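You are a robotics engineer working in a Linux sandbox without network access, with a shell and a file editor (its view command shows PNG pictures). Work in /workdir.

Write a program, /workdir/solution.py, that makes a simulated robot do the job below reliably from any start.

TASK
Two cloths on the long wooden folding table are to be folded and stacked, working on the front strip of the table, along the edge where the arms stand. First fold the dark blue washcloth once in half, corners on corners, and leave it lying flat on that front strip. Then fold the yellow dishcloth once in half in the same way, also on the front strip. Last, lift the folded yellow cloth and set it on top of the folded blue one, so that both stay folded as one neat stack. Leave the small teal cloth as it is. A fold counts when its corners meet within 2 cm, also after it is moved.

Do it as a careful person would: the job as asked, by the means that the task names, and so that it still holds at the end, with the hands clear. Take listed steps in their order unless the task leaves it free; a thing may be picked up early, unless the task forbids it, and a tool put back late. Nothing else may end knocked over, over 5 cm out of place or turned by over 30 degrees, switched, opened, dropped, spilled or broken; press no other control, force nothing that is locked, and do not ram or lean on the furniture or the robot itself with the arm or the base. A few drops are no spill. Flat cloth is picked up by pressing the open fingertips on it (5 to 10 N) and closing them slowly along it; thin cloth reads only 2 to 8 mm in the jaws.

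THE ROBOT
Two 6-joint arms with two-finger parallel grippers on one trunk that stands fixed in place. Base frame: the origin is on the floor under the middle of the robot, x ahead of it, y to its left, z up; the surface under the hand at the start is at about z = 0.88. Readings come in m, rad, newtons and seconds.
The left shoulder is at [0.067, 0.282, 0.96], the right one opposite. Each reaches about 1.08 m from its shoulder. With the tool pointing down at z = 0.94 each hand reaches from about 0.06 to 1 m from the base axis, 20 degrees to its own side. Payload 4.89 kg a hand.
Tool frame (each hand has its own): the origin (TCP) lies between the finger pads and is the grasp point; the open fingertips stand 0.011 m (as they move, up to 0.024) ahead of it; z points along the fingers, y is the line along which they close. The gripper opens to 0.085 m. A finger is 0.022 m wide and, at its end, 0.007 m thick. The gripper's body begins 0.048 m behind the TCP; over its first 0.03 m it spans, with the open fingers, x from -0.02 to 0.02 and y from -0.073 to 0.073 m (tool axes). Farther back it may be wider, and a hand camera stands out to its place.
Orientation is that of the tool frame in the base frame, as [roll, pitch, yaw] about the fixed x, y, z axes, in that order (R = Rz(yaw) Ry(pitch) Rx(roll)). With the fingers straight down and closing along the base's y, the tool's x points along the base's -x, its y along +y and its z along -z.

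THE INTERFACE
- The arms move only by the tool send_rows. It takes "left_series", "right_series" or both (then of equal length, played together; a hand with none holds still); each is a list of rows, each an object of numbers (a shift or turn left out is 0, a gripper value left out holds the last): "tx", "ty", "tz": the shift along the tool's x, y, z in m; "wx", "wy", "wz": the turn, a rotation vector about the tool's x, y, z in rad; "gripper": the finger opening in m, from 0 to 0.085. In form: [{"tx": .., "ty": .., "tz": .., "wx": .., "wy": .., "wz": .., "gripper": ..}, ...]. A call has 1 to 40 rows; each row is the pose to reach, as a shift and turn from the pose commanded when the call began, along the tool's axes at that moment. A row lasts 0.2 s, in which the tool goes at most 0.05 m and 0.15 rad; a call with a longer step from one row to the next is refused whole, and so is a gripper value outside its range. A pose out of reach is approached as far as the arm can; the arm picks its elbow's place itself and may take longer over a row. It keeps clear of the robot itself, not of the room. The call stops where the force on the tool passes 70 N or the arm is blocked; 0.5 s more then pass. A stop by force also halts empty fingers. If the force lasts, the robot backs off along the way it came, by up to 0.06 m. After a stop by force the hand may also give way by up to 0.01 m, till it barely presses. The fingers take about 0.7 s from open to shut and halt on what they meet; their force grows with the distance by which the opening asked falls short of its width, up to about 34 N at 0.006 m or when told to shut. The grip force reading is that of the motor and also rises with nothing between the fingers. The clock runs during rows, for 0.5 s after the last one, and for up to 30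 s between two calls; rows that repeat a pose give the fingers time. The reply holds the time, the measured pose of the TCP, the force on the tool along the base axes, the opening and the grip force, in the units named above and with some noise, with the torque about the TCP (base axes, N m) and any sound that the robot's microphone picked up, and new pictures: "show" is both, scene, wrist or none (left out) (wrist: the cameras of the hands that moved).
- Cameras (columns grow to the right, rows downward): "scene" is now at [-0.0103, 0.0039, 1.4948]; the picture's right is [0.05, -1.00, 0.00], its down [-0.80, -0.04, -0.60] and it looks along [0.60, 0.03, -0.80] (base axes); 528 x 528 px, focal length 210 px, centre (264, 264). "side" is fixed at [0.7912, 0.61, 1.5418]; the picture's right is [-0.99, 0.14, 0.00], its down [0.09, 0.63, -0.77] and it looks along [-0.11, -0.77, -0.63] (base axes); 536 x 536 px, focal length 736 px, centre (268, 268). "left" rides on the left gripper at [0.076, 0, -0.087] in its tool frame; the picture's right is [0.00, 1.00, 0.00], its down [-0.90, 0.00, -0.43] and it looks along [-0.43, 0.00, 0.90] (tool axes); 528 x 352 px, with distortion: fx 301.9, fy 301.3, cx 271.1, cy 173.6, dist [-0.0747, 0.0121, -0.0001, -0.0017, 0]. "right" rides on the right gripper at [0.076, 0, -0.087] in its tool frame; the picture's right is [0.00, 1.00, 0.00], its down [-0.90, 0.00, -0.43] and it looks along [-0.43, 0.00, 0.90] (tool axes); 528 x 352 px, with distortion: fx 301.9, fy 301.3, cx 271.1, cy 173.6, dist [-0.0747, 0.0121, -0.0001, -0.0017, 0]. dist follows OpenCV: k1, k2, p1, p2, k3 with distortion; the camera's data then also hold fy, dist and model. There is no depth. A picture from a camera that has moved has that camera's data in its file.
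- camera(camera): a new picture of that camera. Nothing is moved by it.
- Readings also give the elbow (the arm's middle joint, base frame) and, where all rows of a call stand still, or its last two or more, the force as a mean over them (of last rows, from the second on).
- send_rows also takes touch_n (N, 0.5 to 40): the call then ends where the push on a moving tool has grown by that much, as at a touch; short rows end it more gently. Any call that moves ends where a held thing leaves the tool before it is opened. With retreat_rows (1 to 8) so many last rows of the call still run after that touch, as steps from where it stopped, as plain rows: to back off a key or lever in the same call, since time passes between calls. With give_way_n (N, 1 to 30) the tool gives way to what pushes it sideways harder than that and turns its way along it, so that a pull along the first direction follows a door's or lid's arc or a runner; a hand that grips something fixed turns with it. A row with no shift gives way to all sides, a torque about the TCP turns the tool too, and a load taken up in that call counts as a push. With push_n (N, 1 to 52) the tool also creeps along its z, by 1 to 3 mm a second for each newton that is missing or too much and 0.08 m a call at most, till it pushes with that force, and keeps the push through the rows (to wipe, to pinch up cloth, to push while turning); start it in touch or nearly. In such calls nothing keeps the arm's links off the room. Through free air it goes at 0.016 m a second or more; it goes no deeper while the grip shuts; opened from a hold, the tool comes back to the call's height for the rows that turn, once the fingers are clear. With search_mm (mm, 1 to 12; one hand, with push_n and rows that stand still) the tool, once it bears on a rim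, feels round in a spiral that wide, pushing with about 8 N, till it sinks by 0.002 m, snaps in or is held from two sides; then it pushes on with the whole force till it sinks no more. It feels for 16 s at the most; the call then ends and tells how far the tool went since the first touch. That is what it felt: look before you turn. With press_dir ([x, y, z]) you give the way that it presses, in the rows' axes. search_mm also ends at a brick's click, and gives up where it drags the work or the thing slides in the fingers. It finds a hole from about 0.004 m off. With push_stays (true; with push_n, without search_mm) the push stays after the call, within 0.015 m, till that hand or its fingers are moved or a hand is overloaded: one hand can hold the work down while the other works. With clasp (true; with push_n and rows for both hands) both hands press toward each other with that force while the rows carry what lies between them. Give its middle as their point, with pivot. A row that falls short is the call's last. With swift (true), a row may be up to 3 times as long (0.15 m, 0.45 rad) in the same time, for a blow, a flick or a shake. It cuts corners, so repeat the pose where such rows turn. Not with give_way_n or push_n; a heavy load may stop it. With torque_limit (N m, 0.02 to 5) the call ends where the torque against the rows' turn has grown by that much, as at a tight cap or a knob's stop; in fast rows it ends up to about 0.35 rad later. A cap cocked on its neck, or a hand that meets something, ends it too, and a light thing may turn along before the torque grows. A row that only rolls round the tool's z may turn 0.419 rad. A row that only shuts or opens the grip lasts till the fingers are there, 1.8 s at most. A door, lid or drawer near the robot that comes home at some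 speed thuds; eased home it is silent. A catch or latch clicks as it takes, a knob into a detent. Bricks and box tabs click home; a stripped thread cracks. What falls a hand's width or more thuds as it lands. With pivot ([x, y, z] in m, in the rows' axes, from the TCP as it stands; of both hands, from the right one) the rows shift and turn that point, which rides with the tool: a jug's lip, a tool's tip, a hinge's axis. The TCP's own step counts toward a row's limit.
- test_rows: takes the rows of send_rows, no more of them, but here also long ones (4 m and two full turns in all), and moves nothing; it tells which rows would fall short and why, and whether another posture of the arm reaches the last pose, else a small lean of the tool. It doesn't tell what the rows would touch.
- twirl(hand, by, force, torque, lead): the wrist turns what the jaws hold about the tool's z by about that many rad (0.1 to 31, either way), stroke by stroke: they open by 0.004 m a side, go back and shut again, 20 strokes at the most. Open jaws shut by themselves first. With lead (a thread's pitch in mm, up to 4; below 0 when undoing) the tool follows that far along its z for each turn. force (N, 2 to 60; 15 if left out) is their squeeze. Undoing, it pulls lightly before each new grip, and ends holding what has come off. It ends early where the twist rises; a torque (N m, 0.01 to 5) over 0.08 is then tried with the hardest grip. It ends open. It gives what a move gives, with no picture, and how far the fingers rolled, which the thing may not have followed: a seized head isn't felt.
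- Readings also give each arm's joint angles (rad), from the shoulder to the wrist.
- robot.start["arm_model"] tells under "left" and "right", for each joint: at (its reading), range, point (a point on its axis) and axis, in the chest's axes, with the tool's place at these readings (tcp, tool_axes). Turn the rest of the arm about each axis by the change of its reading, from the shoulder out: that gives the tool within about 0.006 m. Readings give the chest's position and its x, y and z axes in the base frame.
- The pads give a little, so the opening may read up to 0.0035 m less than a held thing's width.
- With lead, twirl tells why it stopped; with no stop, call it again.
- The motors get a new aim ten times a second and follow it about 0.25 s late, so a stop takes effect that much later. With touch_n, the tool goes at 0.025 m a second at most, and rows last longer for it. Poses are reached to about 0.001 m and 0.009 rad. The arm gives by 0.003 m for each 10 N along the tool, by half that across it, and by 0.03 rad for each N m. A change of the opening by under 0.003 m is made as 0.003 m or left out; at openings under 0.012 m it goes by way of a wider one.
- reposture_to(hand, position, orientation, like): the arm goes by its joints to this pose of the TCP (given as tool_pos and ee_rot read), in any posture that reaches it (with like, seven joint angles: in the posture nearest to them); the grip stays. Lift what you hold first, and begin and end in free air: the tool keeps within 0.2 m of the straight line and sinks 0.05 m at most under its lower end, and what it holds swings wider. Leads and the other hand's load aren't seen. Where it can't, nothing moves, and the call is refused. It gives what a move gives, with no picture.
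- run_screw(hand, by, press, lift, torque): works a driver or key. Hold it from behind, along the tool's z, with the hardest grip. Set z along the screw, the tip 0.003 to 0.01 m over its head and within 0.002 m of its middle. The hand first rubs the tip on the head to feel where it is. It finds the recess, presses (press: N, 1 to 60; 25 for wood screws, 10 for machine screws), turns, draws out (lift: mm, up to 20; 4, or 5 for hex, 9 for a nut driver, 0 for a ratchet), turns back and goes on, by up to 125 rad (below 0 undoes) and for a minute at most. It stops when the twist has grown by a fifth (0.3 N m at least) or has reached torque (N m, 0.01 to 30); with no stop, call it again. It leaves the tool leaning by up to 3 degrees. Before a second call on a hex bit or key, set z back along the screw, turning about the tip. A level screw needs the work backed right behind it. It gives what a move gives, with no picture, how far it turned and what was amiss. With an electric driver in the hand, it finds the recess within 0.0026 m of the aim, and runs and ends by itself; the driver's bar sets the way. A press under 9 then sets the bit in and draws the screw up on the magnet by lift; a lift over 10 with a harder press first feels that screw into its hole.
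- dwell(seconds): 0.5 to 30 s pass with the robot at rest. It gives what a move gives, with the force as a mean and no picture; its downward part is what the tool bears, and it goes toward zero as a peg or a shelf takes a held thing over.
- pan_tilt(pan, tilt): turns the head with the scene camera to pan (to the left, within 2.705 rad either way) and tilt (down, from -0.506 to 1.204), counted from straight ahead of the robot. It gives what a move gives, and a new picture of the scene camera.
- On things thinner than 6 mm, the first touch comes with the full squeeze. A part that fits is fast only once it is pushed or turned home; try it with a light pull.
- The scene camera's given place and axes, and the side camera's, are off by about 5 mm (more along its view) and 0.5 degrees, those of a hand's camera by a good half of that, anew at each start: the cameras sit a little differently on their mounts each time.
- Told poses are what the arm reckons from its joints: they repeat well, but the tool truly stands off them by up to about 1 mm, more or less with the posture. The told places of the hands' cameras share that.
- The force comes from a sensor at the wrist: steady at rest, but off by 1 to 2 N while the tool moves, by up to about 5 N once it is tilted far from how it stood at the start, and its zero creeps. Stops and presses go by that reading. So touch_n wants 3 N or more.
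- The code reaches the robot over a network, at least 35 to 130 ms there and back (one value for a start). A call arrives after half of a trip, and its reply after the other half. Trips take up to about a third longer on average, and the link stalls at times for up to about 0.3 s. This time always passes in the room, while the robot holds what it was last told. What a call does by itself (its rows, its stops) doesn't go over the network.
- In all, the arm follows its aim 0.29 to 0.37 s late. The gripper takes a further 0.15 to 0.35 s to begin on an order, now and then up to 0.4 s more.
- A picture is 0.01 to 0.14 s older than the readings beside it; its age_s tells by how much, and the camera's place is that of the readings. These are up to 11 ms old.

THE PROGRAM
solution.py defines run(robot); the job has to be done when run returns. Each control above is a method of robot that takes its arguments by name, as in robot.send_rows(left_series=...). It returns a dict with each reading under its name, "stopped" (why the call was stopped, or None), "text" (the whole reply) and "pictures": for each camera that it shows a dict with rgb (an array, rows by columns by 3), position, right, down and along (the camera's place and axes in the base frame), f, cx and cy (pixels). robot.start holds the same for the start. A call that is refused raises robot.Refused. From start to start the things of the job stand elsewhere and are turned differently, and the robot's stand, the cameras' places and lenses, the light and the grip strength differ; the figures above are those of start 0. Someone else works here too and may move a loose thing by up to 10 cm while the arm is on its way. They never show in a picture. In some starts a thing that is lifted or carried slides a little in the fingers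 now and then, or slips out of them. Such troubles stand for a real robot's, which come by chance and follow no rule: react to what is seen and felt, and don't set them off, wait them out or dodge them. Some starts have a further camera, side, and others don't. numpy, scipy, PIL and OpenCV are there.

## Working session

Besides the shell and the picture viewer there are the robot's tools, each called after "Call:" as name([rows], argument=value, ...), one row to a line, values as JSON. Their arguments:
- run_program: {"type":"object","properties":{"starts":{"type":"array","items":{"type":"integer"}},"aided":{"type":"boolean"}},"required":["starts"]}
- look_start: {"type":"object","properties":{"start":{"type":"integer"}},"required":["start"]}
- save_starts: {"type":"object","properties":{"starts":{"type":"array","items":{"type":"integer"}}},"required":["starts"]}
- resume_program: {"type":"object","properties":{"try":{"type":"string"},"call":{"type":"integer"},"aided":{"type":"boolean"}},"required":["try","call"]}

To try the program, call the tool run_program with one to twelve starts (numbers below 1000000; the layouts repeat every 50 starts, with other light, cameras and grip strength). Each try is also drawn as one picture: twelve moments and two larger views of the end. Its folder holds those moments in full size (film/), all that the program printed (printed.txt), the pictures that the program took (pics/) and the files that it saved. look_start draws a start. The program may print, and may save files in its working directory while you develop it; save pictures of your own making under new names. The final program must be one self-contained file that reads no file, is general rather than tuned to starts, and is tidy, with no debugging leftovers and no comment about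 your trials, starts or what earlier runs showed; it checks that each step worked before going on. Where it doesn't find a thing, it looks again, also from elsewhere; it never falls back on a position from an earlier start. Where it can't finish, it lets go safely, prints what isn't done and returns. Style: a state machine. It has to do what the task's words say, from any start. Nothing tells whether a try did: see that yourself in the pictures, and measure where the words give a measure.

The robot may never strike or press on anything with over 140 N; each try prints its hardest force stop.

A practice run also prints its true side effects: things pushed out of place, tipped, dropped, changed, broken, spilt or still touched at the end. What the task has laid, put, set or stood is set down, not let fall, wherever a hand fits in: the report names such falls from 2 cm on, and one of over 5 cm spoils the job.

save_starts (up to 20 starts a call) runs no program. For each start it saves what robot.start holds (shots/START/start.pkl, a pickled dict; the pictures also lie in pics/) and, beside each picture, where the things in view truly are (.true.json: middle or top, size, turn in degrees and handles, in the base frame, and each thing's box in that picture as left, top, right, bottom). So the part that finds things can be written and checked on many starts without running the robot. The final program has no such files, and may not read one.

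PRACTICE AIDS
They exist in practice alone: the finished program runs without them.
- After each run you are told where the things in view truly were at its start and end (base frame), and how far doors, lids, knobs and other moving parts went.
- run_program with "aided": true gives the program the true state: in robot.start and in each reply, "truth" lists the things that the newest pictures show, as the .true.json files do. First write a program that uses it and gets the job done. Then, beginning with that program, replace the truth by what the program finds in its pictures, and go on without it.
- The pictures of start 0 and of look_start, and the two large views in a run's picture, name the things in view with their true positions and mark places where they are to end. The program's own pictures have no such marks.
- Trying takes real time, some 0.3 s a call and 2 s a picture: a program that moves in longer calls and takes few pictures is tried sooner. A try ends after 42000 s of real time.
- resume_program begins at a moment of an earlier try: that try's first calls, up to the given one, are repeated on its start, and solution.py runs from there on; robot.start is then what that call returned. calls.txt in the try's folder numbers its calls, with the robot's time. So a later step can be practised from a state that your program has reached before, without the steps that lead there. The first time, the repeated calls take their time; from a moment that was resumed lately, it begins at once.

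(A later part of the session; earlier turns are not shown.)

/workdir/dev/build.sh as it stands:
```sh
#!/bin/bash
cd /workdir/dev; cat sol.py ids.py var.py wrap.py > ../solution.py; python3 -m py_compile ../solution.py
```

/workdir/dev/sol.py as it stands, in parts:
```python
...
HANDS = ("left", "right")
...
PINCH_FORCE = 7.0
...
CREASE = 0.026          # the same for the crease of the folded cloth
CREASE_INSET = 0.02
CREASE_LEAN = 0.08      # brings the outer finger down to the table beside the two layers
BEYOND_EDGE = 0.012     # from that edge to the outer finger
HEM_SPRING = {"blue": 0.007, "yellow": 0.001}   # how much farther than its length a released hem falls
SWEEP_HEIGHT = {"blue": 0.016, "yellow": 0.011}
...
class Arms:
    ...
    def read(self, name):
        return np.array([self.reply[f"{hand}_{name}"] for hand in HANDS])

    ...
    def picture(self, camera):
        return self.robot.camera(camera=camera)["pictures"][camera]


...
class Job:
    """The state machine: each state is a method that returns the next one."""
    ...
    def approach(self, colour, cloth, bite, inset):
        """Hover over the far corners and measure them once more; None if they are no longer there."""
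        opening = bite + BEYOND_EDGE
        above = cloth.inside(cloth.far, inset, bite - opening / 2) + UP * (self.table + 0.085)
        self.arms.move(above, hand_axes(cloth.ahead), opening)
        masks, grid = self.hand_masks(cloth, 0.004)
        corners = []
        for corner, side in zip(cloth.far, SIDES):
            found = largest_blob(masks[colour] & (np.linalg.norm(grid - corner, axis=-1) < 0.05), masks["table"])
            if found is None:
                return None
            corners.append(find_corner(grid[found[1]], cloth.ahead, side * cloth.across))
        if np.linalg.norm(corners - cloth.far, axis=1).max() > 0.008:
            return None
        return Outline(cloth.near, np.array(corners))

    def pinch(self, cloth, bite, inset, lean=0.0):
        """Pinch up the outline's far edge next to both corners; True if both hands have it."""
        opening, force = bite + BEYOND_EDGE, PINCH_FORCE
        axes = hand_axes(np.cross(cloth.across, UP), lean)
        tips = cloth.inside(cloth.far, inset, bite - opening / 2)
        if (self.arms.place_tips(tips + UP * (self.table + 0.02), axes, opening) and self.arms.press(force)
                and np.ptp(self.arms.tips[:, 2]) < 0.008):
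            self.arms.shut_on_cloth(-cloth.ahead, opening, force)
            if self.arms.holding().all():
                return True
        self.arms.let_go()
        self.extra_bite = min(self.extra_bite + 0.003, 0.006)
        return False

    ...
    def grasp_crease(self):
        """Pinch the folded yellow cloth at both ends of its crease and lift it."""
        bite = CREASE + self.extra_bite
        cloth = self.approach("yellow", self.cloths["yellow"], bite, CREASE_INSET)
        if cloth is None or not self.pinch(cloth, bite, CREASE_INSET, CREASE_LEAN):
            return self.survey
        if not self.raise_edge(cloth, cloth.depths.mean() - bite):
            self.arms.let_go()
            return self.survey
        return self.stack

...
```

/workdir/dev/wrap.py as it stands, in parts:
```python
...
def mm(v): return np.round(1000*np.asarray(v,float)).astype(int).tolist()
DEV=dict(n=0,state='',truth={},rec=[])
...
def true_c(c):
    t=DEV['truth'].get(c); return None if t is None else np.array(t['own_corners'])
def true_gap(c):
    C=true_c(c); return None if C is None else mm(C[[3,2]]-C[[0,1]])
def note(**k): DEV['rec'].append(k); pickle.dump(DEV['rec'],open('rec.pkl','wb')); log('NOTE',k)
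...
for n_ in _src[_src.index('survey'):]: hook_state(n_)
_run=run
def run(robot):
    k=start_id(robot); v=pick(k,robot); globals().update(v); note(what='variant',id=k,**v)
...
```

Call:
run_program(starts=[15,16,17,18,19,66,67,68,69,100], aided=true)

```text
start 15: the program ran to its end; ended at 112 s after 76 calls; force stops 0; side effects: none; picture: runs/013_start15/film.png
truly, at the start (base frame, m): blue washcloth middle [0.628, 0.038, 0.883], its own corners [[0.521, 0.135, 0.883], [0.529, -0.063, 0.883], [0.728, -0.055, 0.884], [0.72, 0.142, 0.884]], 100% lying open; folding table front top [0.595, 0.04, 0.88], turned -90.0 degrees; yellow dishcloth middle [0.628, -0.262, 0.881], its own corners [[0.534, -0.168, 0.881], [0.521, -0.336, 0.881], [0.717, -0.352, 0.883], [0.731, -0.185, 0.881]], 100% lying open; stain brush middle [0.632, 0.24, 0.897], turned -80.0 degrees; kitchen scale tare button middle [0.764, -0.385, 0.899], slid to -0.0 (shut 0.0, open 0.002); sponge middle [0.632, 0.37, 0.896]; kitchen scale middle [0.85, -0.33, 0.889], turned -90.0 degrees; dosing cup middle [0.742, 0.41, 0.91], turned -90.0 degrees; sock drawer middle [0.697, -0.18, 0.75], slid to -0.0 (shut 0.0, open 0.336); brass door key middle [0.885, 0.245, 0.881], turned -70.0 degrees; stain kit drawer middle [0.697, 0.26, 0.75], slid to 0.0 (shut 0.0, open 0.336)
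truly, at the end (base frame, m): blue washcloth middle [0.572, 0.037, 0.886], its own corners [[0.523, 0.134, 0.883], [0.533, -0.063, 0.883], [0.525, -0.059, 0.895], [0.524, 0.137, 0.894]], 55% lying open; folding table front top [0.595, 0.04, 0.88], turned -90.0 degrees; yellow dishcloth middle [0.572, 0.034, 0.896], its own corners [[0.521, 0.113, 0.895], [0.543, -0.054, 0.893], [0.537, -0.047, 0.901], [0.531, 0.118, 0.904]], 48% lying open; stain brush middle [0.632, 0.24, 0.897], turned -80.0 degrees; sponge middle [0.632, 0.37, 0.896]; dosing cup middle [0.742, 0.41, 0.91], turned -90.0 degrees; kitchen scale tare button middle [0.764, -0.385, 0.899], slid to -0.0 (shut 0.0, open 0.002); kitchen scale middle [0.85, -0.33, 0.889], turned -90.0 degrees; sock drawer middle [0.697, -0.18, 0.75], slid to -0.0 (shut 0.0, open 0.336); stain kit drawer middle [0.697, 0.26, 0.75], slid to 0.0 (shut 0.0, open 0.336); brass door key middle [0.885, 0.245, 0.881], turned -70.0 degrees
truly, parts that move: kitchen scale tare button slides from 0 (shut) to 2 (open) mm: -0 at the start, -0 to -0 on the way, -0 at the end; sock drawer slides from 0 (shut) to 336 (open) mm: -0 at the start, -0 to -0 on the way, -0 at the end; stain kit drawer slides from 0 (shut) to 336 (open) mm: 0 at the start, 0 to 0 on the way, 0 at the end; clothes peg leg turns from 0 (shut) to 22 (open) degrees: -0 at the start, -0 to -0 on the way, -0 at the end; clothes peg leg turns from 0 (shut) to 22 (open) degrees: -0 at the start, -0 to -0 on the way, -0 at the end; clothes peg leg turns from 0 (shut) to 22 (open) degrees: -0 at the start, -0 to -0 on the way, -0 at the end; spare pacs drawer slides from 0 (shut) to 336 (open) mm: 0 at the start, 0 to 0 on the way, 0 at the end; clothes peg leg turns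 from 0 (shut) to 22 (open) degrees: -0 at the start, -0 to -0 on the way, -0 at the end

start 16: the program ran to its end; ended at 110 s after 76 calls; force stops 0; side effects: none; picture: runs/013_start16/film.png
truly, at the start (base frame, m): blue washcloth middle [0.628, 0.038, 0.883], its own corners [[0.521, 0.135, 0.883], [0.529, -0.063, 0.883], [0.728, -0.055, 0.884], [0.72, 0.142, 0.884]], 100% lying open; folding table front top [0.595, 0.04, 0.88], turned -90.0 degrees; yellow dishcloth middle [0.628, -0.262, 0.881], its own corners [[0.534, -0.168, 0.881], [0.521, -0.336, 0.881], [0.717, -0.352, 0.883], [0.731, -0.185, 0.881]], 100% lying open; stain brush middle [0.63, 0.24, 0.897], turned -80.0 degrees; sponge middle [0.63, 0.37, 0.896]; dosing cup middle [0.74, 0.41, 0.91], turned -90.0 degrees; kitchen scale tare button middle [0.764, -0.385, 0.899], slid to -0.0 (shut 0.0, open 0.002); sock drawer middle [0.697, -0.18, 0.75], slid to -0.0 (shut 0.0, open 0.336); brass door key middle [0.885, 0.245, 0.881], turned -70.0 degrees; kitchen scale middle [0.85, -0.33, 0.889], turned -90.0 degrees; stain kit drawer middle [0.697, 0.26, 0.75], slid to 0.0 (shut 0.0, open 0.336)
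truly, at the end (base frame, m): blue washcloth middle [0.573, 0.037, 0.886], its own corners [[0.522, 0.135, 0.883], [0.529, -0.063, 0.883], [0.527, -0.059, 0.894], [0.528, 0.137, 0.891]], 53% lying open; folding table front top [0.595, 0.04, 0.88], turned -90.0 degrees; yellow dishcloth middle [0.57, 0.039, 0.894], its own corners [[0.526, 0.127, 0.894], [0.521, -0.041, 0.897], [0.535, -0.041, 0.905], [0.536, 0.123, 0.904]], 49% lying open; stain brush middle [0.63, 0.24, 0.897], turned -80.0 degrees; sponge middle [0.63, 0.37, 0.896]; dosing cup middle [0.74, 0.41, 0.91], turned -90.0 degrees; kitchen scale tare button middle [0.764, -0.385, 0.899], slid to -0.0 (shut 0.0, open 0.002); kitchen scale middle [0.85, -0.33, 0.889], turned -90.0 degrees; sock drawer middle [0.697, -0.18, 0.75], slid to -0.0 (shut 0.0, open 0.336); stain kit drawer middle [0.697, 0.26, 0.75], slid to 0.0 (shut 0.0, open 0.336); brass door key middle [0.885, 0.245, 0.881], turned -70.0 degrees
truly, parts that move: kitchen scale tare button slides from 0 (shut) to 2 (open) mm: -0 at the start, -0 to -0 on the way, -0 at the end; sock drawer slides from 0 (shut) to 336 (open) mm: -0 at the start, -0 to -0 on the way, -0 at the end; stain kit drawer slides from 0 (shut) to 336 (open) mm: 0 at the start, 0 to 0 on the way, 0 at the end; clothes peg leg turns from 0 (shut) to 22 (open) degrees: -0 at the start, -0 to -0 on the way, -0 at the end; clothes peg leg turns from 0 (shut) to 22 (open) degrees: -0 at the start, -0 to -0 on the way, -0 at the end; clothes peg leg turns from 0 (shut) to 22 (open) degrees: -0 at the start, -0 to -0 on the way, -0 at the end; spare pacs drawer slides from 0 (shut) to 336 (open) mm: 0 at the start, 0 to 0 on the way, 0 at the end; clothes peg leg turns from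 0 (shut) to 22 (open) degrees: -0 at the start, -0 to -0 on the way, -0 at the end

start 17: the program ran to its end; ended at 115 s after 76 calls; force stops 0; side effects: none; picture: runs/013_start17/film.png
truly, at the start (base frame, m): blue washcloth middle [0.528, 0.038, 0.883], its own corners [[0.421, 0.135, 0.883], [0.429, -0.063, 0.883], [0.628, -0.055, 0.884], [0.62, 0.142, 0.884]], 100% lying open; folding table front top [0.495, 0.04, 0.88], turned -90.0 degrees; yellow dishcloth middle [0.528, -0.262, 0.881], its own corners [[0.434, -0.168, 0.881], [0.421, -0.336, 0.881], [0.617, -0.352, 0.883], [0.631, -0.185, 0.881]], 100% lying open; kitchen scale tare button middle [0.664, -0.385, 0.899], slid to -0.0 (shut 0.0, open 0.002); kitchen scale middle [0.75, -0.33, 0.889], turned -90.0 degrees; sock drawer middle [0.597, -0.18, 0.75], slid to -0.0 (shut 0.0, open 0.336); stain brush middle [0.67, 0.279, 0.897], turned -80.0 degrees; clothes peg leg middle [0.933, -0.233, 0.889], turned to -0.0 degrees (shut 0.0, open 22.0); clothes peg middle [0.935, -0.256, 0.889], turned 0.0 degrees; clothes peg middle [0.935, -0.222, 0.889], turned 0.0 degrees; clothes peg leg middle [0.933, -0.267, 0.889], turned to -0.0 degrees (shut 0.0, open 22.0); clothes peg leg middle [0.933, -0.199, 0.889], turned to -0.0 degrees (shut 0.0, open 22.0); peg tray middle [0.935, -0.245, 0.892], turned -90.0 degrees; clothes peg middle [0.935, -0.29, 0.889], turned 0.0 degrees; clothes peg middle [0.935, -0.188, 0.889], turned 0.0 degrees; clothes peg leg middle [0.933, -0.301, 0.889], turned to -0.0 degrees (shut 0.0, open 22.0)
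truly, at the end (base frame, m): blue washcloth middle [0.472, 0.037, 0.886], its own corners [[0.424, 0.135, 0.883], [0.432, -0.062, 0.883], [0.424, -0.059, 0.892], [0.424, 0.138, 0.894]], 55% lying open; folding table front top [0.495, 0.04, 0.88], turned -90.0 degrees; yellow dishcloth middle [0.466, 0.034, 0.894], its own corners [[0.414, 0.119, 0.893], [0.422, -0.048, 0.896], [0.439, -0.048, 0.903], [0.429, 0.115, 0.903]], 51% lying open; stain brush middle [0.67, 0.279, 0.897], turned -80.0 degrees; kitchen scale tare button middle [0.664, -0.385, 0.899], slid to -0.0 (shut 0.0, open 0.002); sponge middle [0.67, 0.409, 0.896]; kitchen scale middle [0.75, -0.33, 0.889], turned -90.0 degrees; brass door key middle [0.785, 0.245, 0.881], turned -70.0 degrees; stain kit drawer middle [0.597, 0.26, 0.75], slid to 0.0 (shut 0.0, open 0.336); sock drawer middle [0.597, -0.18, 0.75], slid to -0.0 (shut 0.0, open 0.336); dosing cup middle [0.78, 0.449, 0.91], turned -90.0 degrees
truly, parts that move: kitchen scale tare button slides from 0 (shut) to 2 (open) mm: -0 at the start, -0 to -0 on the way, -0 at the end; sock drawer slides from 0 (shut) to 336 (open) mm: -0 at the start, -0 to -0 on the way, -0 at the end; clothes peg leg turns from 0 (shut) to 22 (open) degrees: -0 at the start, -0 to -0 on the way, -0 at the end; clothes peg leg turns from 0 (shut) to 22 (open) degrees: -0 at the start, -0 to -0 on the way, -0 at the end; clothes peg leg turns from 0 (shut) to 22 (open) degrees: -0 at the start, -0 to -0 on the way, -0 at the end; clothes peg leg turns from 0 (shut) to 22 (open) degrees: -0 at the start, -0 to -0 on the way, -0 at the end; stain kit drawer slides from 0 (shut) to 336 (open) mm: 0 at the start, 0 to 0 on the way, 0 at the end; spare pacs drawer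 slides from 0 (shut) to 336 (open) mm: 0 at the start, 0 to 0 on the way, 0 at the end

start 18: the program ran to its end; ended at 111 s after 75 calls; force stops 0; side effects: none; picture: runs/013_start18/film.png
truly, at the start (base frame, m): blue washcloth middle [0.578, -0.012, 0.883], its own corners [[0.471, 0.085, 0.883], [0.479, -0.113, 0.883], [0.678, -0.105, 0.884], [0.67, 0.092, 0.884]], 100% lying open; folding table front top [0.545, -0.01, 0.88], turned -90.0 degrees; yellow dishcloth middle [0.578, -0.312, 0.881], its own corners [[0.484, -0.218, 0.881], [0.471, -0.386, 0.881], [0.667, -0.402, 0.883], [0.681, -0.235, 0.881]], 100% lying open; stain brush middle [0.72, 0.225, 0.897], turned -80.0 degrees; kitchen scale tare button middle [0.714, -0.435, 0.899], slid to -0.0 (shut 0.0, open 0.002); sponge middle [0.72, 0.355, 0.896]; kitchen scale middle [0.8, -0.38, 0.889], turned -90.0 degrees; brass door key middle [0.835, 0.195, 0.881], turned -70.0 degrees; stain kit drawer middle [0.647, 0.21, 0.75], slid to 0.0 (shut 0.0, open 0.336); sock drawer middle [0.647, -0.23, 0.75], slid to -0.0 (shut 0.0, open 0.336); dosing cup middle [0.83, 0.395, 0.91], turned -90.0 degrees
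truly, at the end (base frame, m): blue washcloth middle [0.522, -0.013, 0.886], its own corners [[0.474, 0.085, 0.883], [0.481, -0.112, 0.883], [0.474, -0.11, 0.894], [0.473, 0.087, 0.895]], 55% lying open; folding table front top [0.545, -0.01, 0.88], turned -90.0 degrees; yellow dishcloth middle [0.523, -0.014, 0.895], its own corners [[0.48, 0.068, 0.893], [0.49, -0.1, 0.893], [0.485, -0.094, 0.901], [0.483, 0.07, 0.902]], 47% lying open; stain brush middle [0.72, 0.225, 0.897], turned -80.0 degrees; sponge middle [0.72, 0.355, 0.896]; kitchen scale tare button middle [0.714, -0.435, 0.899], slid to -0.0 (shut 0.0, open 0.002); brass door key middle [0.835, 0.195, 0.881], turned -70.0 degrees; kitchen scale middle [0.8, -0.38, 0.889], turned -90.0 degrees; stain kit drawer middle [0.647, 0.21, 0.75], slid to 0.0 (shut 0.0, open 0.336); sock drawer middle [0.647, -0.23, 0.75], slid to -0.0 (shut 0.0, open 0.336); dosing cup middle [0.83, 0.395, 0.91], turned -90.0 degrees; teal baby washcloth middle [0.749, 0.527, 0.883], its own corners [[0.677, 0.599, 0.884], [0.679, 0.461, 0.883], [0.816, 0.458, 0.885], [0.815, 0.596, 0.883]], 100% lying open
truly, parts that move: kitchen scale tare button slides from 0 (shut) to 2 (open) mm: -0 at the start, -0 to -0 on the way, -0 at the end; stain kit drawer slides from 0 (shut) to 336 (open) mm: 0 at the start, 0 to 0 on the way, 0 at the end; sock drawer slides from 0 (shut) to 336 (open) mm: -0 at the start, -0 to -0 on the way, -0 at the end; clothes peg leg turns from 0 (shut) to 22 (open) degrees: -0 at the start, -0 to -0 on the way, -0 at the end; clothes peg leg turns from 0 (shut) to 22 (open) degrees: -0 at the start, -0 to -0 on the way, -0 at the end; spare pacs drawer slides from 0 (shut) to 336 (open) mm: 0 at the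 start, 0 to 0 on the way, 0 at the end; clothes peg leg turns from 0 (shut) to 22 (open) degrees: -0 at the start, -0 to -0 on the way, -0 at the end; clothes peg leg turns from 0 (shut) to 22 (open) degrees: -0 at the start, -0 to -0 on the way, -0 at the end

start 19: the program ran to its end; ended at 111 s after 76 calls; force stops 0; side effects: none; picture: runs/013_start19/film.png
truly, at the start (base frame, m): blue washcloth middle [0.578, 0.038, 0.883], its own corners [[0.471, 0.135, 0.883], [0.479, -0.063, 0.883], [0.678, -0.055, 0.884], [0.67, 0.142, 0.884]], 100% lying open; folding table front top [0.545, 0.04, 0.88], turned -90.0 degrees; yellow dishcloth middle [0.578, -0.262, 0.881], its own corners [[0.484, -0.168, 0.881], [0.471, -0.336, 0.881], [0.667, -0.352, 0.883], [0.681, -0.185, 0.881]], 100% lying open; kitchen scale tare button middle [0.714, -0.385, 0.899], slid to -0.0 (shut 0.0, open 0.002); kitchen scale middle [0.8, -0.33, 0.889], turned -90.0 degrees; stain brush middle [0.72, 0.276, 0.897], turned -80.0 degrees; sock drawer middle [0.647, -0.18, 0.75], slid to -0.0 (shut 0.0, open 0.336); sponge middle [0.72, 0.406, 0.896]; brass door key middle [0.835, 0.245, 0.881], turned -70.0 degrees; stain kit drawer middle [0.647, 0.26, 0.75], slid to 0.0 (shut 0.0, open 0.336); clothes peg leg middle [0.983, -0.233, 0.889], turned to -0.0 degrees (shut 0.0, open 22.0); clothes peg middle [0.985, -0.256, 0.889], turned 0.0 degrees; clothes peg middle [0.985, -0.222, 0.889], turned 0.0 degrees; clothes peg leg middle [0.983, -0.267, 0.889], turned to -0.0 degrees (shut 0.0, open 22.0); clothes peg leg middle [0.983, -0.199, 0.889], turned to -0.0 degrees (shut 0.0, open 22.0); clothes peg middle [0.985, -0.29, 0.889], turned 0.0 degrees
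truly, at the end (base frame, m): blue washcloth middle [0.524, 0.036, 0.887], its own corners [[0.474, 0.135, 0.883], [0.483, -0.062, 0.883], [0.479, -0.06, 0.893], [0.474, 0.135, 0.896]], 52% lying open; folding table front top [0.545, 0.04, 0.88], turned -90.0 degrees; yellow dishcloth middle [0.501, 0.034, 0.895], its own corners [[0.478, 0.117, 0.887], [0.47, -0.05, 0.881], [0.467, -0.045, 0.903], [0.461, 0.119, 0.906]], 47% lying open; stain brush middle [0.72, 0.276, 0.897], turned -80.0 degrees; kitchen scale tare button middle [0.714, -0.385, 0.899], slid to -0.0 (shut 0.0, open 0.002); sponge middle [0.72, 0.406, 0.896]; kitchen scale middle [0.8, -0.33, 0.889], turned -90.0 degrees; brass door key middle [0.835, 0.245, 0.881], turned -70.0 degrees; sock drawer middle [0.647, -0.18, 0.75], slid to -0.0 (shut 0.0, open 0.336); stain kit drawer middle [0.647, 0.26, 0.75], slid to 0.0 (shut 0.0, open 0.336); dosing cup middle [0.83, 0.446, 0.91], turned -90.0 degrees
truly, parts that move: kitchen scale tare button slides from 0 (shut) to 2 (open) mm: -0 at the start, -0 to -0 on the way, -0 at the end; sock drawer slides from 0 (shut) to 336 (open) mm: -0 at the start, -0 to -0 on the way, -0 at the end; stain kit drawer slides from 0 (shut) to 336 (open) mm: 0 at the start, 0 to 0 on the way, 0 at the end; clothes peg leg turns from 0 (shut) to 22 (open) degrees: -0 at the start, -0 to -0 on the way, -0 at the end; clothes peg leg turns from 0 (shut) to 22 (open) degrees: -0 at the start, -0 to -0 on the way, -0 at the end; clothes peg leg turns from 0 (shut) to 22 (open) degrees: -0 at the start, -0 to -0 on the way, -0 at the end; clothes peg leg turns from 0 (shut) to 22 (open) degrees: -0 at the start, -0 to -0 on the way, -0 at the end; spare pacs drawer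 slides from 0 (shut) to 336 (open) mm: 0 at the start, 0 to 0 on the way, 0 at the end

start 66: the program ran to its end; ended at 117 s after 75 calls; force stops 0; side effects: none; picture: runs/013_start66/film.png
truly, at the start (base frame, m): blue washcloth middle [0.628, 0.038, 0.883], its own corners [[0.521, 0.135, 0.883], [0.529, -0.063, 0.883], [0.728, -0.055, 0.884], [0.72, 0.142, 0.884]], 100% lying open; folding table front top [0.595, 0.04, 0.88], turned -90.0 degrees; yellow dishcloth middle [0.628, -0.262, 0.881], its own corners [[0.534, -0.168, 0.881], [0.521, -0.336, 0.881], [0.717, -0.352, 0.883], [0.731, -0.185, 0.881]], 100% lying open; stain brush middle [0.63, 0.24, 0.897], turned -80.0 degrees; sponge middle [0.63, 0.37, 0.896]; sock drawer middle [0.697, -0.18, 0.75], slid to -0.0 (shut 0.0, open 0.336); dosing cup middle [0.74, 0.41, 0.91], turned -90.0 degrees; kitchen scale middle [0.85, -0.33, 0.889], turned -90.0 degrees; brass door key middle [0.885, 0.245, 0.881], turned -70.0 degrees; stain kit drawer middle [0.697, 0.26, 0.75], slid to 0.0 (shut 0.0, open 0.336)
truly, at the end (base frame, m): blue washcloth middle [0.572, 0.036, 0.886], its own corners [[0.525, 0.134, 0.883], [0.53, -0.063, 0.883], [0.526, -0.06, 0.895], [0.523, 0.135, 0.89]], 54% lying open; folding table front top [0.595, 0.04, 0.88], turned -90.0 degrees; yellow dishcloth middle [0.572, 0.031, 0.896], its own corners [[0.52, 0.108, 0.891], [0.546, -0.057, 0.893], [0.538, -0.049, 0.901], [0.531, 0.114, 0.905]], 48% lying open; stain brush middle [0.63, 0.24, 0.897], turned -80.0 degrees; sponge middle [0.63, 0.37, 0.896]; dosing cup middle [0.74, 0.41, 0.91], turned -90.0 degrees; kitchen scale middle [0.85, -0.33, 0.889], turned -90.0 degrees; stain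 kit drawer middle [0.697, 0.26, 0.75], slid to 0.0 (shut 0.0, open 0.336); sock drawer middle [0.697, -0.18, 0.75], slid to -0.0 (shut 0.0, open 0.336); brass door key middle [0.885, 0.245, 0.881], turned -70.0 degrees
truly, parts that move: sock drawer slides from 0 (shut) to 336 (open) mm: -0 at the start, -0 to -0 on the way, -0 at the end; stain kit drawer slides from 0 (shut) to 336 (open) mm: 0 at the start, 0 to 0 on the way, 0 at the end; clothes peg leg turns from 0 (shut) to 22 (open) degrees: -0 at the start, -0 to -0 on the way, -0 at the end; clothes peg leg turns from 0 (shut) to 22 (open) degrees: -0 at the start, -0 to -0 on the way, -0 at the end; clothes peg leg turns from 0 (shut) to 22 (open) degrees: -0 at the start, -0 to -0 on the way, -0 at the end; spare pacs drawer slides from 0 (shut) to 336 (open) mm: 0 at the start, 0 to 0 on the way, 0 at the end; clothes peg leg turns from 0 (shut) to 22 (open) degrees: -0 at the start, -0 to -0 on the way, -0 at the end; kitchen scale tare button slides from 0 (shut) to 2 (open) mm: -0 at the start, -0 to -0 on the way, -0 at the end

start 67: the program ran to its end; ended at 117 s after 78 calls; force stops 0; side effects: none; picture: runs/013_start67/film.png
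truly, at the start (base frame, m): blue washcloth middle [0.528, 0.038, 0.883], its own corners [[0.421, 0.135, 0.883], [0.429, -0.063, 0.883], [0.628, -0.055, 0.884], [0.62, 0.142, 0.884]], 100% lying open; folding table front top [0.495, 0.04, 0.88], turned -90.0 degrees; yellow dishcloth middle [0.528, -0.262, 0.881], its own corners [[0.434, -0.168, 0.881], [0.421, -0.336, 0.881], [0.617, -0.352, 0.883], [0.631, -0.185, 0.881]], 100% lying open; kitchen scale tare button middle [0.664, -0.385, 0.899], slid to -0.0 (shut 0.0, open 0.002); kitchen scale middle [0.75, -0.33, 0.889], turned -90.0 degrees; stain brush middle [0.67, 0.279, 0.897], turned -80.0 degrees; sponge middle [0.67, 0.409, 0.896]; clothes peg leg middle [0.933, -0.267, 0.889], turned to -0.0 degrees (shut 0.0, open 22.0); clothes peg middle [0.935, -0.256, 0.889], turned 0.0 degrees; clothes peg middle [0.935, -0.29, 0.889], turned 0.0 degrees; clothes peg leg middle [0.933, -0.233, 0.889], turned to -0.0 degrees (shut 0.0, open 22.0); clothes peg leg middle [0.933, -0.301, 0.889], turned to -0.0 degrees (shut 0.0, open 22.0); clothes peg middle [0.935, -0.222, 0.889], turned 0.0 degrees; peg tray middle [0.935, -0.245, 0.892], turned -90.0 degrees; brass door key middle [0.785, 0.245, 0.881], turned -70.0 degrees; clothes peg leg middle [0.933, -0.199, 0.889], turned to -0.0 degrees (shut 0.0, open 22.0)
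truly, at the end (base frame, m): blue washcloth middle [0.472, 0.037, 0.886], its own corners [[0.424, 0.136, 0.883], [0.432, -0.061, 0.883], [0.425, -0.06, 0.892], [0.422, 0.137, 0.895]], 55% lying open; folding table front top [0.495, 0.04, 0.88], turned -90.0 degrees; yellow dishcloth middle [0.468, 0.036, 0.894], its own corners [[0.416, 0.121, 0.896], [0.42, -0.047, 0.895], [0.431, -0.043, 0.903], [0.437, 0.121, 0.903]], 52% lying open; stain brush middle [0.67, 0.279, 0.897], turned -80.0 degrees; kitchen scale tare button middle [0.664, -0.385, 0.899], slid to -0.0 (shut 0.0, open 0.002); sponge middle [0.67, 0.409, 0.896]; kitchen scale middle [0.75, -0.33, 0.889], turned -90.0 degrees; brass door key middle [0.785, 0.245, 0.881], turned -70.0 degrees; stain kit drawer middle [0.597, 0.26, 0.75], slid to 0.0 (shut 0.0, open 0.336); sock drawer middle [0.597, -0.18, 0.75], slid to -0.0 (shut 0.0, open 0.336); dosing cup middle [0.78, 0.449, 0.91], turned -90.0 degrees
truly, parts that move: kitchen scale tare button slides from 0 (shut) to 2 (open) mm: -0 at the start, -0 to -0 on the way, -0 at the end; clothes peg leg turns from 0 (shut) to 22 (open) degrees: -0 at the start, -0 to -0 on the way, -0 at the end; clothes peg leg turns from 0 (shut) to 22 (open) degrees: -0 at the start, -0 to -0 on the way, -0 at the end; clothes peg leg turns from 0 (shut) to 22 (open) degrees: -0 at the start, -0 to -0 on the way, -0 at the end; clothes peg leg turns from 0 (shut) to 22 (open) degrees: -0 at the start, -0 to -0 on the way, -0 at the end; sock drawer slides from 0 (shut) to 336 (open) mm: -0 at the start, -0 to -0 on the way, -0 at the end; stain kit drawer slides from 0 (shut) to 336 (open) mm: 0 at the start, 0 to 0 on the way, 0 at the end; clothes peg leg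 turns from 0 (shut) to 22 (open) degrees: -0 at the start, -0 to -0 on the way, -0 at the end

start 68: the program ran to its end; ended at 115 s after 76 calls; force stops 0; side effects: none; picture: runs/013_start68/film.png
truly, at the start (base frame, m): blue washcloth middle [0.578, -0.012, 0.883], its own corners [[0.471, 0.085, 0.883], [0.479, -0.113, 0.883], [0.678, -0.105, 0.884], [0.67, 0.092, 0.884]], 100% lying open; folding table front top [0.545, -0.01, 0.88], turned -90.0 degrees; yellow dishcloth middle [0.578, -0.312, 0.881], its own corners [[0.484, -0.218, 0.881], [0.471, -0.386, 0.881], [0.667, -0.402, 0.883], [0.681, -0.235, 0.881]], 100% lying open; stain brush middle [0.72, 0.225, 0.897], turned -80.0 degrees; sponge middle [0.72, 0.355, 0.896]; brass door key middle [0.835, 0.195, 0.881], turned -70.0 degrees; kitchen scale tare button middle [0.714, -0.435, 0.899], slid to -0.0 (shut 0.0, open 0.002); dosing cup middle [0.83, 0.395, 0.91], turned -90.0 degrees; sock drawer middle [0.647, -0.23, 0.75], slid to -0.0 (shut 0.0, open 0.336); stain kit drawer middle [0.647, 0.21, 0.75], slid to 0.0 (shut 0.0, open 0.336); kitchen scale middle [0.8, -0.38, 0.889], turned -90.0 degrees; teal baby washcloth middle [0.749, 0.527, 0.883], its own corners [[0.677, 0.599, 0.884], [0.679, 0.461, 0.883], [0.816, 0.458, 0.885], [0.815, 0.596, 0.883]], 100% lying open
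truly, at the end (base frame, m): blue washcloth middle [0.523, -0.013, 0.886], its own corners [[0.475, 0.086, 0.883], [0.481, -0.111, 0.883], [0.478, -0.111, 0.894], [0.473, 0.085, 0.895]], 55% lying open; folding table front top [0.545, -0.01, 0.88], turned -90.0 degrees; yellow dishcloth middle [0.526, -0.014, 0.896], its own corners [[0.48, 0.068, 0.893], [0.492, -0.099, 0.893], [0.491, -0.096, 0.902], [0.484, 0.069, 0.903]], 47% lying open; stain brush middle [0.72, 0.225, 0.897], turned -80.0 degrees; sponge middle [0.72, 0.355, 0.896]; kitchen scale tare button middle [0.714, -0.435, 0.899], slid to -0.0 (shut 0.0, open 0.002); brass door key middle [0.835, 0.195, 0.881], turned -70.0 degrees; kitchen scale middle [0.8, -0.38, 0.889], turned -90.0 degrees; sock drawer middle [0.647, -0.23, 0.75], slid to -0.0 (shut 0.0, open 0.336); stain kit drawer middle [0.647, 0.21, 0.75], slid to 0.0 (shut 0.0, open 0.336); dosing cup middle [0.83, 0.395, 0.91], turned -90.0 degrees; teal baby washcloth middle [0.749, 0.527, 0.883], its own corners [[0.677, 0.599, 0.884], [0.679, 0.461, 0.883], [0.816, 0.458, 0.885], [0.815, 0.596, 0.883]], 100% lying open
truly, parts that move: kitchen scale tare button slides from 0 (shut) to 2 (open) mm: -0 at the start, -0 to -0 on the way, -0 at the end; sock drawer slides from 0 (shut) to 336 (open) mm: -0 at the start, -0 to -0 on the way, -0 at the end; stain kit drawer slides from 0 (shut) to 336 (open) mm: 0 at the start, 0 to 0 on the way, 0 at the end; clothes peg leg turns from 0 (shut) to 22 (open) degrees: -0 at the start, -0 to -0 on the way, -0 at the end; clothes peg leg turns from 0 (shut) to 22 (open) degrees: -0 at the start, -0 to -0 on the way, -0 at the end; clothes peg leg turns from 0 (shut) to 22 (open) degrees: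 -0 at the start, -0 to -0 on the way, -0 at the end; spare pacs drawer slides from 0 (shut) to 336 (open) mm: 0 at the start, 0 to 0 on the way, 0 at the end; clothes peg leg turns from 0 (shut) to 22 (open) degrees: -0 at the start, -0 to -0 on the way, -0 at the end

start 69: the program ran to its end; ended at 112 s after 76 calls; force stops 0; side effects: none; picture: runs/013_start69/film.png
truly, at the start (base frame, m): blue washcloth middle [0.578, 0.038, 0.883], its own corners [[0.471, 0.135, 0.883], [0.479, -0.063, 0.883], [0.678, -0.055, 0.884], [0.67, 0.142, 0.884]], 100% lying open; folding table front top [0.545, 0.04, 0.88], turned -90.0 degrees; yellow dishcloth middle [0.578, -0.262, 0.881], its own corners [[0.484, -0.168, 0.881], [0.471, -0.336, 0.881], [0.667, -0.352, 0.883], [0.681, -0.185, 0.881]], 100% lying open; kitchen scale tare button middle [0.714, -0.385, 0.899], slid to -0.0 (shut 0.0, open 0.002); kitchen scale middle [0.8, -0.33, 0.889], turned -90.0 degrees; stain brush middle [0.72, 0.276, 0.897], turned -80.0 degrees; sock drawer middle [0.647, -0.18, 0.75], slid to -0.0 (shut 0.0, open 0.336); sponge middle [0.72, 0.406, 0.896]; brass door key middle [0.835, 0.245, 0.881], turned -70.0 degrees; stain kit drawer middle [0.647, 0.26, 0.75], slid to 0.0 (shut 0.0, open 0.336); clothes peg leg middle [0.983, -0.233, 0.889], turned to -0.0 degrees (shut 0.0, open 22.0); clothes peg middle [0.985, -0.256, 0.889], turned 0.0 degrees; clothes peg middle [0.985, -0.222, 0.889], turned 0.0 degrees; clothes peg leg middle [0.983, -0.267, 0.889], turned to -0.0 degrees (shut 0.0, open 22.0); clothes peg leg middle [0.983, -0.199, 0.889], turned to -0.0 degrees (shut 0.0, open 22.0); clothes peg middle [0.985, -0.29, 0.889], turned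 0.0 degrees
truly, at the end (base frame, m): blue washcloth middle [0.523, 0.037, 0.886], its own corners [[0.474, 0.135, 0.883], [0.483, -0.062, 0.883], [0.477, -0.06, 0.894], [0.473, 0.136, 0.894]], 55% lying open; folding table front top [0.545, 0.04, 0.88], turned -90.0 degrees; yellow dishcloth middle [0.518, 0.037, 0.895], its own corners [[0.47, 0.119, 0.896], [0.492, -0.046, 0.893], [0.473, -0.042, 0.901], [0.482, 0.122, 0.904]], 51% lying open; stain brush middle [0.72, 0.276, 0.897], turned -80.0 degrees; kitchen scale tare button middle [0.714, -0.385, 0.899], slid to -0.0 (shut 0.0, open 0.002); sponge middle [0.72, 0.406, 0.896]; kitchen scale middle [0.8, -0.33, 0.889], turned -90.0 degrees; brass door key middle [0.835, 0.245, 0.881], turned -70.0 degrees; stain kit drawer middle [0.647, 0.26, 0.75], slid to 0.0 (shut 0.0, open 0.336); sock drawer middle [0.647, -0.18, 0.75], slid to -0.0 (shut 0.0, open 0.336); dosing cup middle [0.83, 0.446, 0.91], turned -90.0 degrees
truly, parts that move: kitchen scale tare button slides from 0 (shut) to 2 (open) mm: -0 at the start, -0 to -0 on the way, -0 at the end; sock drawer slides from 0 (shut) to 336 (open) mm: -0 at the start, -0 to -0 on the way, -0 at the end; stain kit drawer slides from 0 (shut) to 336 (open) mm: 0 at the start, 0 to 0 on the way, 0 at the end; clothes peg leg turns from 0 (shut) to 22 (open) degrees: -0 at the start, -0 to -0 on the way, -0 at the end; clothes peg leg turns from 0 (shut) to 22 (open) degrees: -0 at the start, -0 to -0 on the way, -0 at the end; clothes peg leg turns from 0 (shut) to 22 (open) degrees: -0 at the start, -0 to -0 on the way, -0 at the end; clothes peg leg turns from 0 (shut) to 22 (open) degrees: -0 at the start, -0 to -0 on the way, -0 at the end; spare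 pacs drawer slides from 0 (shut) to 336 (open) mm: 0 at the start, 0 to 0 on the way, 0 at the end

start 100: the program ran to its end; ended at 114 s after 76 calls; force stops 0; side effects: none; picture: runs/013_start100/film.png
truly, at the start (base frame, m): blue washcloth middle [0.528, 0.038, 0.883], its own corners [[0.421, 0.135, 0.883], [0.429, -0.063, 0.883], [0.628, -0.055, 0.884], [0.62, 0.142, 0.884]], 100% lying open; folding table front top [0.495, 0.04, 0.88], turned -90.0 degrees; yellow dishcloth middle [0.528, -0.262, 0.881], its own corners [[0.434, -0.168, 0.881], [0.421, -0.336, 0.881], [0.617, -0.352, 0.883], [0.631, -0.185, 0.881]], 100% lying open; stain brush middle [0.625, 0.24, 0.897], turned -80.0 degrees; sponge middle [0.625, 0.37, 0.896]; brass door key middle [0.785, 0.245, 0.881], turned -70.0 degrees; kitchen scale tare button middle [0.664, -0.385, 0.899], slid to -0.0 (shut 0.0, open 0.002); dosing cup middle [0.735, 0.41, 0.91], turned -90.0 degrees; stain kit drawer middle [0.597, 0.26, 0.75], slid to 0.0 (shut 0.0, open 0.336); kitchen scale middle [0.75, -0.33, 0.889], turned -90.0 degrees; sock drawer middle [0.597, -0.18, 0.75], slid to -0.0 (shut 0.0, open 0.336)
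truly, at the end (base frame, m): blue washcloth middle [0.473, 0.035, 0.886], its own corners [[0.422, 0.133, 0.883], [0.43, -0.064, 0.883], [0.428, -0.06, 0.895], [0.426, 0.135, 0.891]], 53% lying open; folding table front top [0.495, 0.04, 0.88], turned -90.0 degrees; yellow dishcloth middle [0.476, 0.033, 0.896], its own corners [[0.435, 0.117, 0.894], [0.442, -0.05, 0.893], [0.438, -0.046, 0.902], [0.438, 0.118, 0.904]], 47% lying open; stain brush middle [0.625, 0.24, 0.897], turned -80.0 degrees; sponge middle [0.625, 0.37, 0.896]; kitchen scale tare button middle [0.664, -0.385, 0.899], slid to -0.0 (shut 0.0, open 0.002); kitchen scale middle [0.75, -0.33, 0.889], turned -90.0 degrees; brass door key middle [0.785, 0.245, 0.881], turned -70.0 degrees; dosing cup middle [0.735, 0.41, 0.91], turned -90.0 degrees; stain kit drawer middle [0.597, 0.26, 0.75], slid to 0.0 (shut 0.0, open 0.336); sock drawer middle [0.597, -0.18, 0.75], slid to -0.0 (shut 0.0, open 0.336)
truly, parts that move: kitchen scale tare button slides from 0 (shut) to 2 (open) mm: -0 at the start, -0 to -0 on the way, -0 at the end; stain kit drawer slides from 0 (shut) to 336 (open) mm: 0 at the start, 0 to 0 on the way, 0 at the end; sock drawer slides from 0 (shut) to 336 (open) mm: -0 at the start, -0 to -0 on the way, -0 at the end; clothes peg leg turns from 0 (shut) to 22 (open) degrees: -0 at the start, -0 to -0 on the way, -0 at the end; clothes peg leg turns from 0 (shut) to 22 (open) degrees: -0 at the start, -0 to -0 on the way, -0 at the end; spare pacs drawer slides from 0 (shut) to 336 (open) mm: 0 at the start, 0 to 0 on the way, 0 at the end; clothes peg leg turns from 0 (shut) to 22 (open) degrees: -0 at the start, -0 to -0 on the way, -0 at the end; clothes peg leg turns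 from 0 (shut) to 22 (open) degrees: -0 at the start, -0 to -0 on the way, -0 at the end
```

```bash
cd /workdir/dev && python3 rep.py 013 | sed -e 's/surve inspe //g' | grep -v "inspect blue"
```

```text
013_start15 {'id': 15, 'CREASE_LEAN': 0.07} off [4.8, -1.9] 
    inspect yell D [95, 95] W [169, 175] fill 0.909 area 0.538 gap [[-3, 1, 9], [-10, 4, 8]] [10. 13.] top 0.892
    check_stack yell D [87, 82] W [169, 169] fill 0.898 area 0.474 gap [[10, 5, 9], [-6, 7, 8]] [14. 12.] top 0.912
     fold:4.7/4.7>4.4/4.4 inspe surve slide fold:2.9/2.9>2.1/2.9 inspe grasp:10.9/10.9>2.3/3.6 stack:2.3/3.6>2.3/3.6 check
013_start16 {'id': 16, 'CREASE_LEAN': 0.14} off [-2.1, -1.4] 
    inspect yell D [94, 92] W [169, 174] fill 0.913 area 0.524 gap [[6, 1, 11], [1, 3, 10]] [13. 10.] top 0.892
    check_stack yell D [86, 94] W [169, 173] fill 0.91 area 0.489 gap [[10, -4, 10], [14, 0, 8]] [15. 16.] top 0.908
     fold:5.6/4.8>2.8/4.4 inspe surve slide fold:2.0/3.2>2.0/2.8 inspe grasp:3.2/2.8>3.2/2.4 stack:3.2/2.4>3.2/2.4 check
013_start17 {'id': 17, 'CREASE_LEAN': 0.14} off [-1.9, -1.4] 
    inspect yell D [92, 93] W [172, 175] fill 0.901 area 0.509 gap [[-1, -1, 9], [0, 2, 8]] [9. 8.] top 0.892
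    check_stack yell D [97, 98] W [170, 174] fill 0.96 area 0.501 gap [[15, -4, 10], [17, 0, 7]] [18. 18.] top 0.904
     fold:3.6/4.8>3.3/4.5 inspe surve slide fold:3.3/2.1>2.1/2.1 inspe grasp:3.3/3.6>2.4/2.1 stack:2.4/2.1>2.4/2.1 check
013_start18 {'id': 18, 'CREASE_LEAN': 0.07} off [1.0, -0.8] 
    inspect yell D [94, 93] W [165, 171] fill 0.904 area 0.524 gap [[0, 2, 9], [-4, 6, 9]] [ 9. 12.] top 0.893
    check_stack yell D [85, 83] W [165, 167] fill 0.899 area 0.467 gap [[3, 2, 9], [-5, 6, 8]] [10. 11.] top 0.911
     fold:4.0/3.5>3.5/3.5 inspe surve slide fold:2.0/2.4>2.0/2.4 inspe grasp:5.9/3.5>3.5/3.5 stack:3.5/3.5>3.5/3.5 check
013_start19 {'id': 19, 'CREASE_LEAN': 0.14} off [2.0, -2.5] 
    inspect yell D [90, 94] W [168, 174] fill 0.895 area 0.516 gap [[3, 2, 11], [-1, 6, 8]] [12. 10.] top 0.892
    check_stack yell D [86, 88] W [167, 172] fill 0.907 area 0.474 gap [[-17, 2, 19], [-3, 5, 22]] [26. 23.] top 0.906
     fold:3.1/4.8>3.1/4.8 inspe surve slide fold:1.7/2.0>1.7/2.0 inspe grasp:7.1/4.4>7.1/2.0 stack:7.1/2.0>7.1/2.0 check
013_start66 {'id': 16, 'CREASE_LEAN': 0.07} off [-0.8, -1.2] 
    inspect yell D [93, 95] W [163, 169] fill 0.869 area 0.535 gap [[-2, 0, 11], [-8, 6, 8]] [11. 13.] top 0.893
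    check_stack yell D [89, 83] W [162, 164] fill 0.863 area 0.477 gap [[11, 6, 14], [-8, 8, 8]] [19. 14.] top 0.913
     fold:2.9/3.6>2.9/3.1 inspe surve slide fold:1.9/2.4>1.9/1.9 inspe grasp:2.9/5.3>2.4/3.1 stack:2.4/3.1>2.9/2.9 check
013_start67 {'id': 7, 'CREASE_LEAN': 0.14} off [-0.2, -3.1] 
    inspect yell D [89, 97] W [169, 174] fill 0.907 area 0.515 gap [[6, 3, 11], [-7, 7, 7]] [13. 12.] top 0.892
    check_stack yell D [95, 98] W [167, 170] fill 0.954 area 0.505 gap [[21, 0, 7], [11, 4, 8]] [22. 14.] top 0.906
     fold:5.6/5.2>3.6/4.9 inspe surve slide fold:2.9/2.3>2.3/2.3 inspe grasp:2.0/2.3>2.0/2.3 stack:2.0/2.3>2.0/2.3 check
013_start68 {'id': 16, 'CREASE_LEAN': 0.07} off [-1.9, -1.9] 
    inspect yell D [90, 91] W [164, 170] fill 0.911 area 0.522 gap [[1, 1, 10], [-1, 4, 10]] [10. 11.] top 0.893
    check_stack yell D [77, 81] W [165, 167] fill 0.897 area 0.458 gap [[4, 1, 10], [-1, 3, 9]] [11. 10.] top 0.912
     fold:3.9/5.3>3.6/4.8 inspe surve slide fold:3.6/5.9>2.0/2.5 inspe grasp:3.9/4.5>3.9/3.1 stack:3.9/3.1>3.9/3.1 check
013_start69 {'id': 7, 'CREASE_LEAN': 0.14} off [-1.2, 1.6] 
    inspect yell D [92, 99] W [170, 176] fill 0.916 area 0.528 gap [[1, 3, 10], [-14, 7, 7]] [10. 17.] top 0.893
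    check_stack yell D [95, 92] W [164, 171] fill 0.916 area 0.495 gap [[12, 3, 8], [-19, 4, 8]] [15. 21.] top 0.904
     fold:3.6/3.3>3.6/3.3 inspe surve slide fold:2.1/1.5>2.1/1.5 inspe grasp:2.1/6.0>2.1/5.7 stack:2.1/6.0>2.1/6.0 check
013_start100 {'id': 6, 'CREASE_LEAN': 0.07} off [-0.8, 3.4] 
    inspect yell D [93, 93] W [164, 169] fill 0.909 area 0.522 gap [[0, 1, 10], [-3, 6, 9]] [10. 11.] top 0.893
    check_stack yell D [78, 84] W [162, 165] fill 0.892 area 0.459 gap [[3, 1, 10], [-4, 4, 9]] [10. 11.] top 0.911
     fold:4.4/3.6>3.2/3.2 inspe surve slide fold:3.2/2.0>2.0/2.0 inspe grasp:10.8/10.8>3.2/3.6 stack:3.2/3.6>2.8/3.2 check
```

```bash
cd /workdir/dev
python3 - <<'E'
s=open('/workdir/dev/sol.py').read()
s=s.replace("def pinch(self, cloth, bite, inset, lean=0.0):","def pinch(self, cloth, bite, inset, lean=0.0, force=PINCH_FORCE):")
s=s.replace("opening, force = bite + BEYOND_EDGE, PINCH_FORCE","opening = bite + BEYOND_EDGE")
s=s.replace("CREASE_INSET, CREASE_LEAN)","CREASE_INSET, CREASE_LEAN, CREASE_FORCE)")
s=s.replace("CREASE_LEAN = 0.08      # brings the outer finger down to the table beside the two layers\n","CREASE_LEAN = 0.0\nCREASE_FORCE = 9.5\n")
open('/workdir/dev/sol.py','w').write(s)
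w=open('/workdir/dev/wrap.py').read()
if 'def probe' not in w:
    w=w.replace("_run=run\n",'''def probe(job,what,before):
    if not DEV['truth']: return
    for h in HANDS: job.arms.picture(h)
    note(what=what,moved=mm(true_c('yellow')-before),gap=true_gap('yellow'),jaws=np.round(1000*job.arms.read('finger_gap'),1).tolist())
_pinch=Job.pinch
def pinch_(self,*a,**k):
    b=true_c('yellow'); r=_pinch(self,*a,**k)
    if DEV['state']=='grasp_crease': probe(self,'pinched',b)
    return r
Job.pinch=pinch_
_run=run
''')
open('/workdir/dev/wrap.py','w').write(w)
E
cat > var.py <<'E'
def pick(k,robot):
    r=np.random.default_rng(int(1e4*abs(robot.start['left_tool_pos'][0])+1e7*abs(robot.start['right_tool_pos'][1])))
    return [dict(CREASE=0.035,CREASE_LEAN=0.0),dict(CREASE=0.028,CREASE_LEAN=-0.04)][int(r.integers(2))]
E
./build.sh
```

```text
(no output)
```

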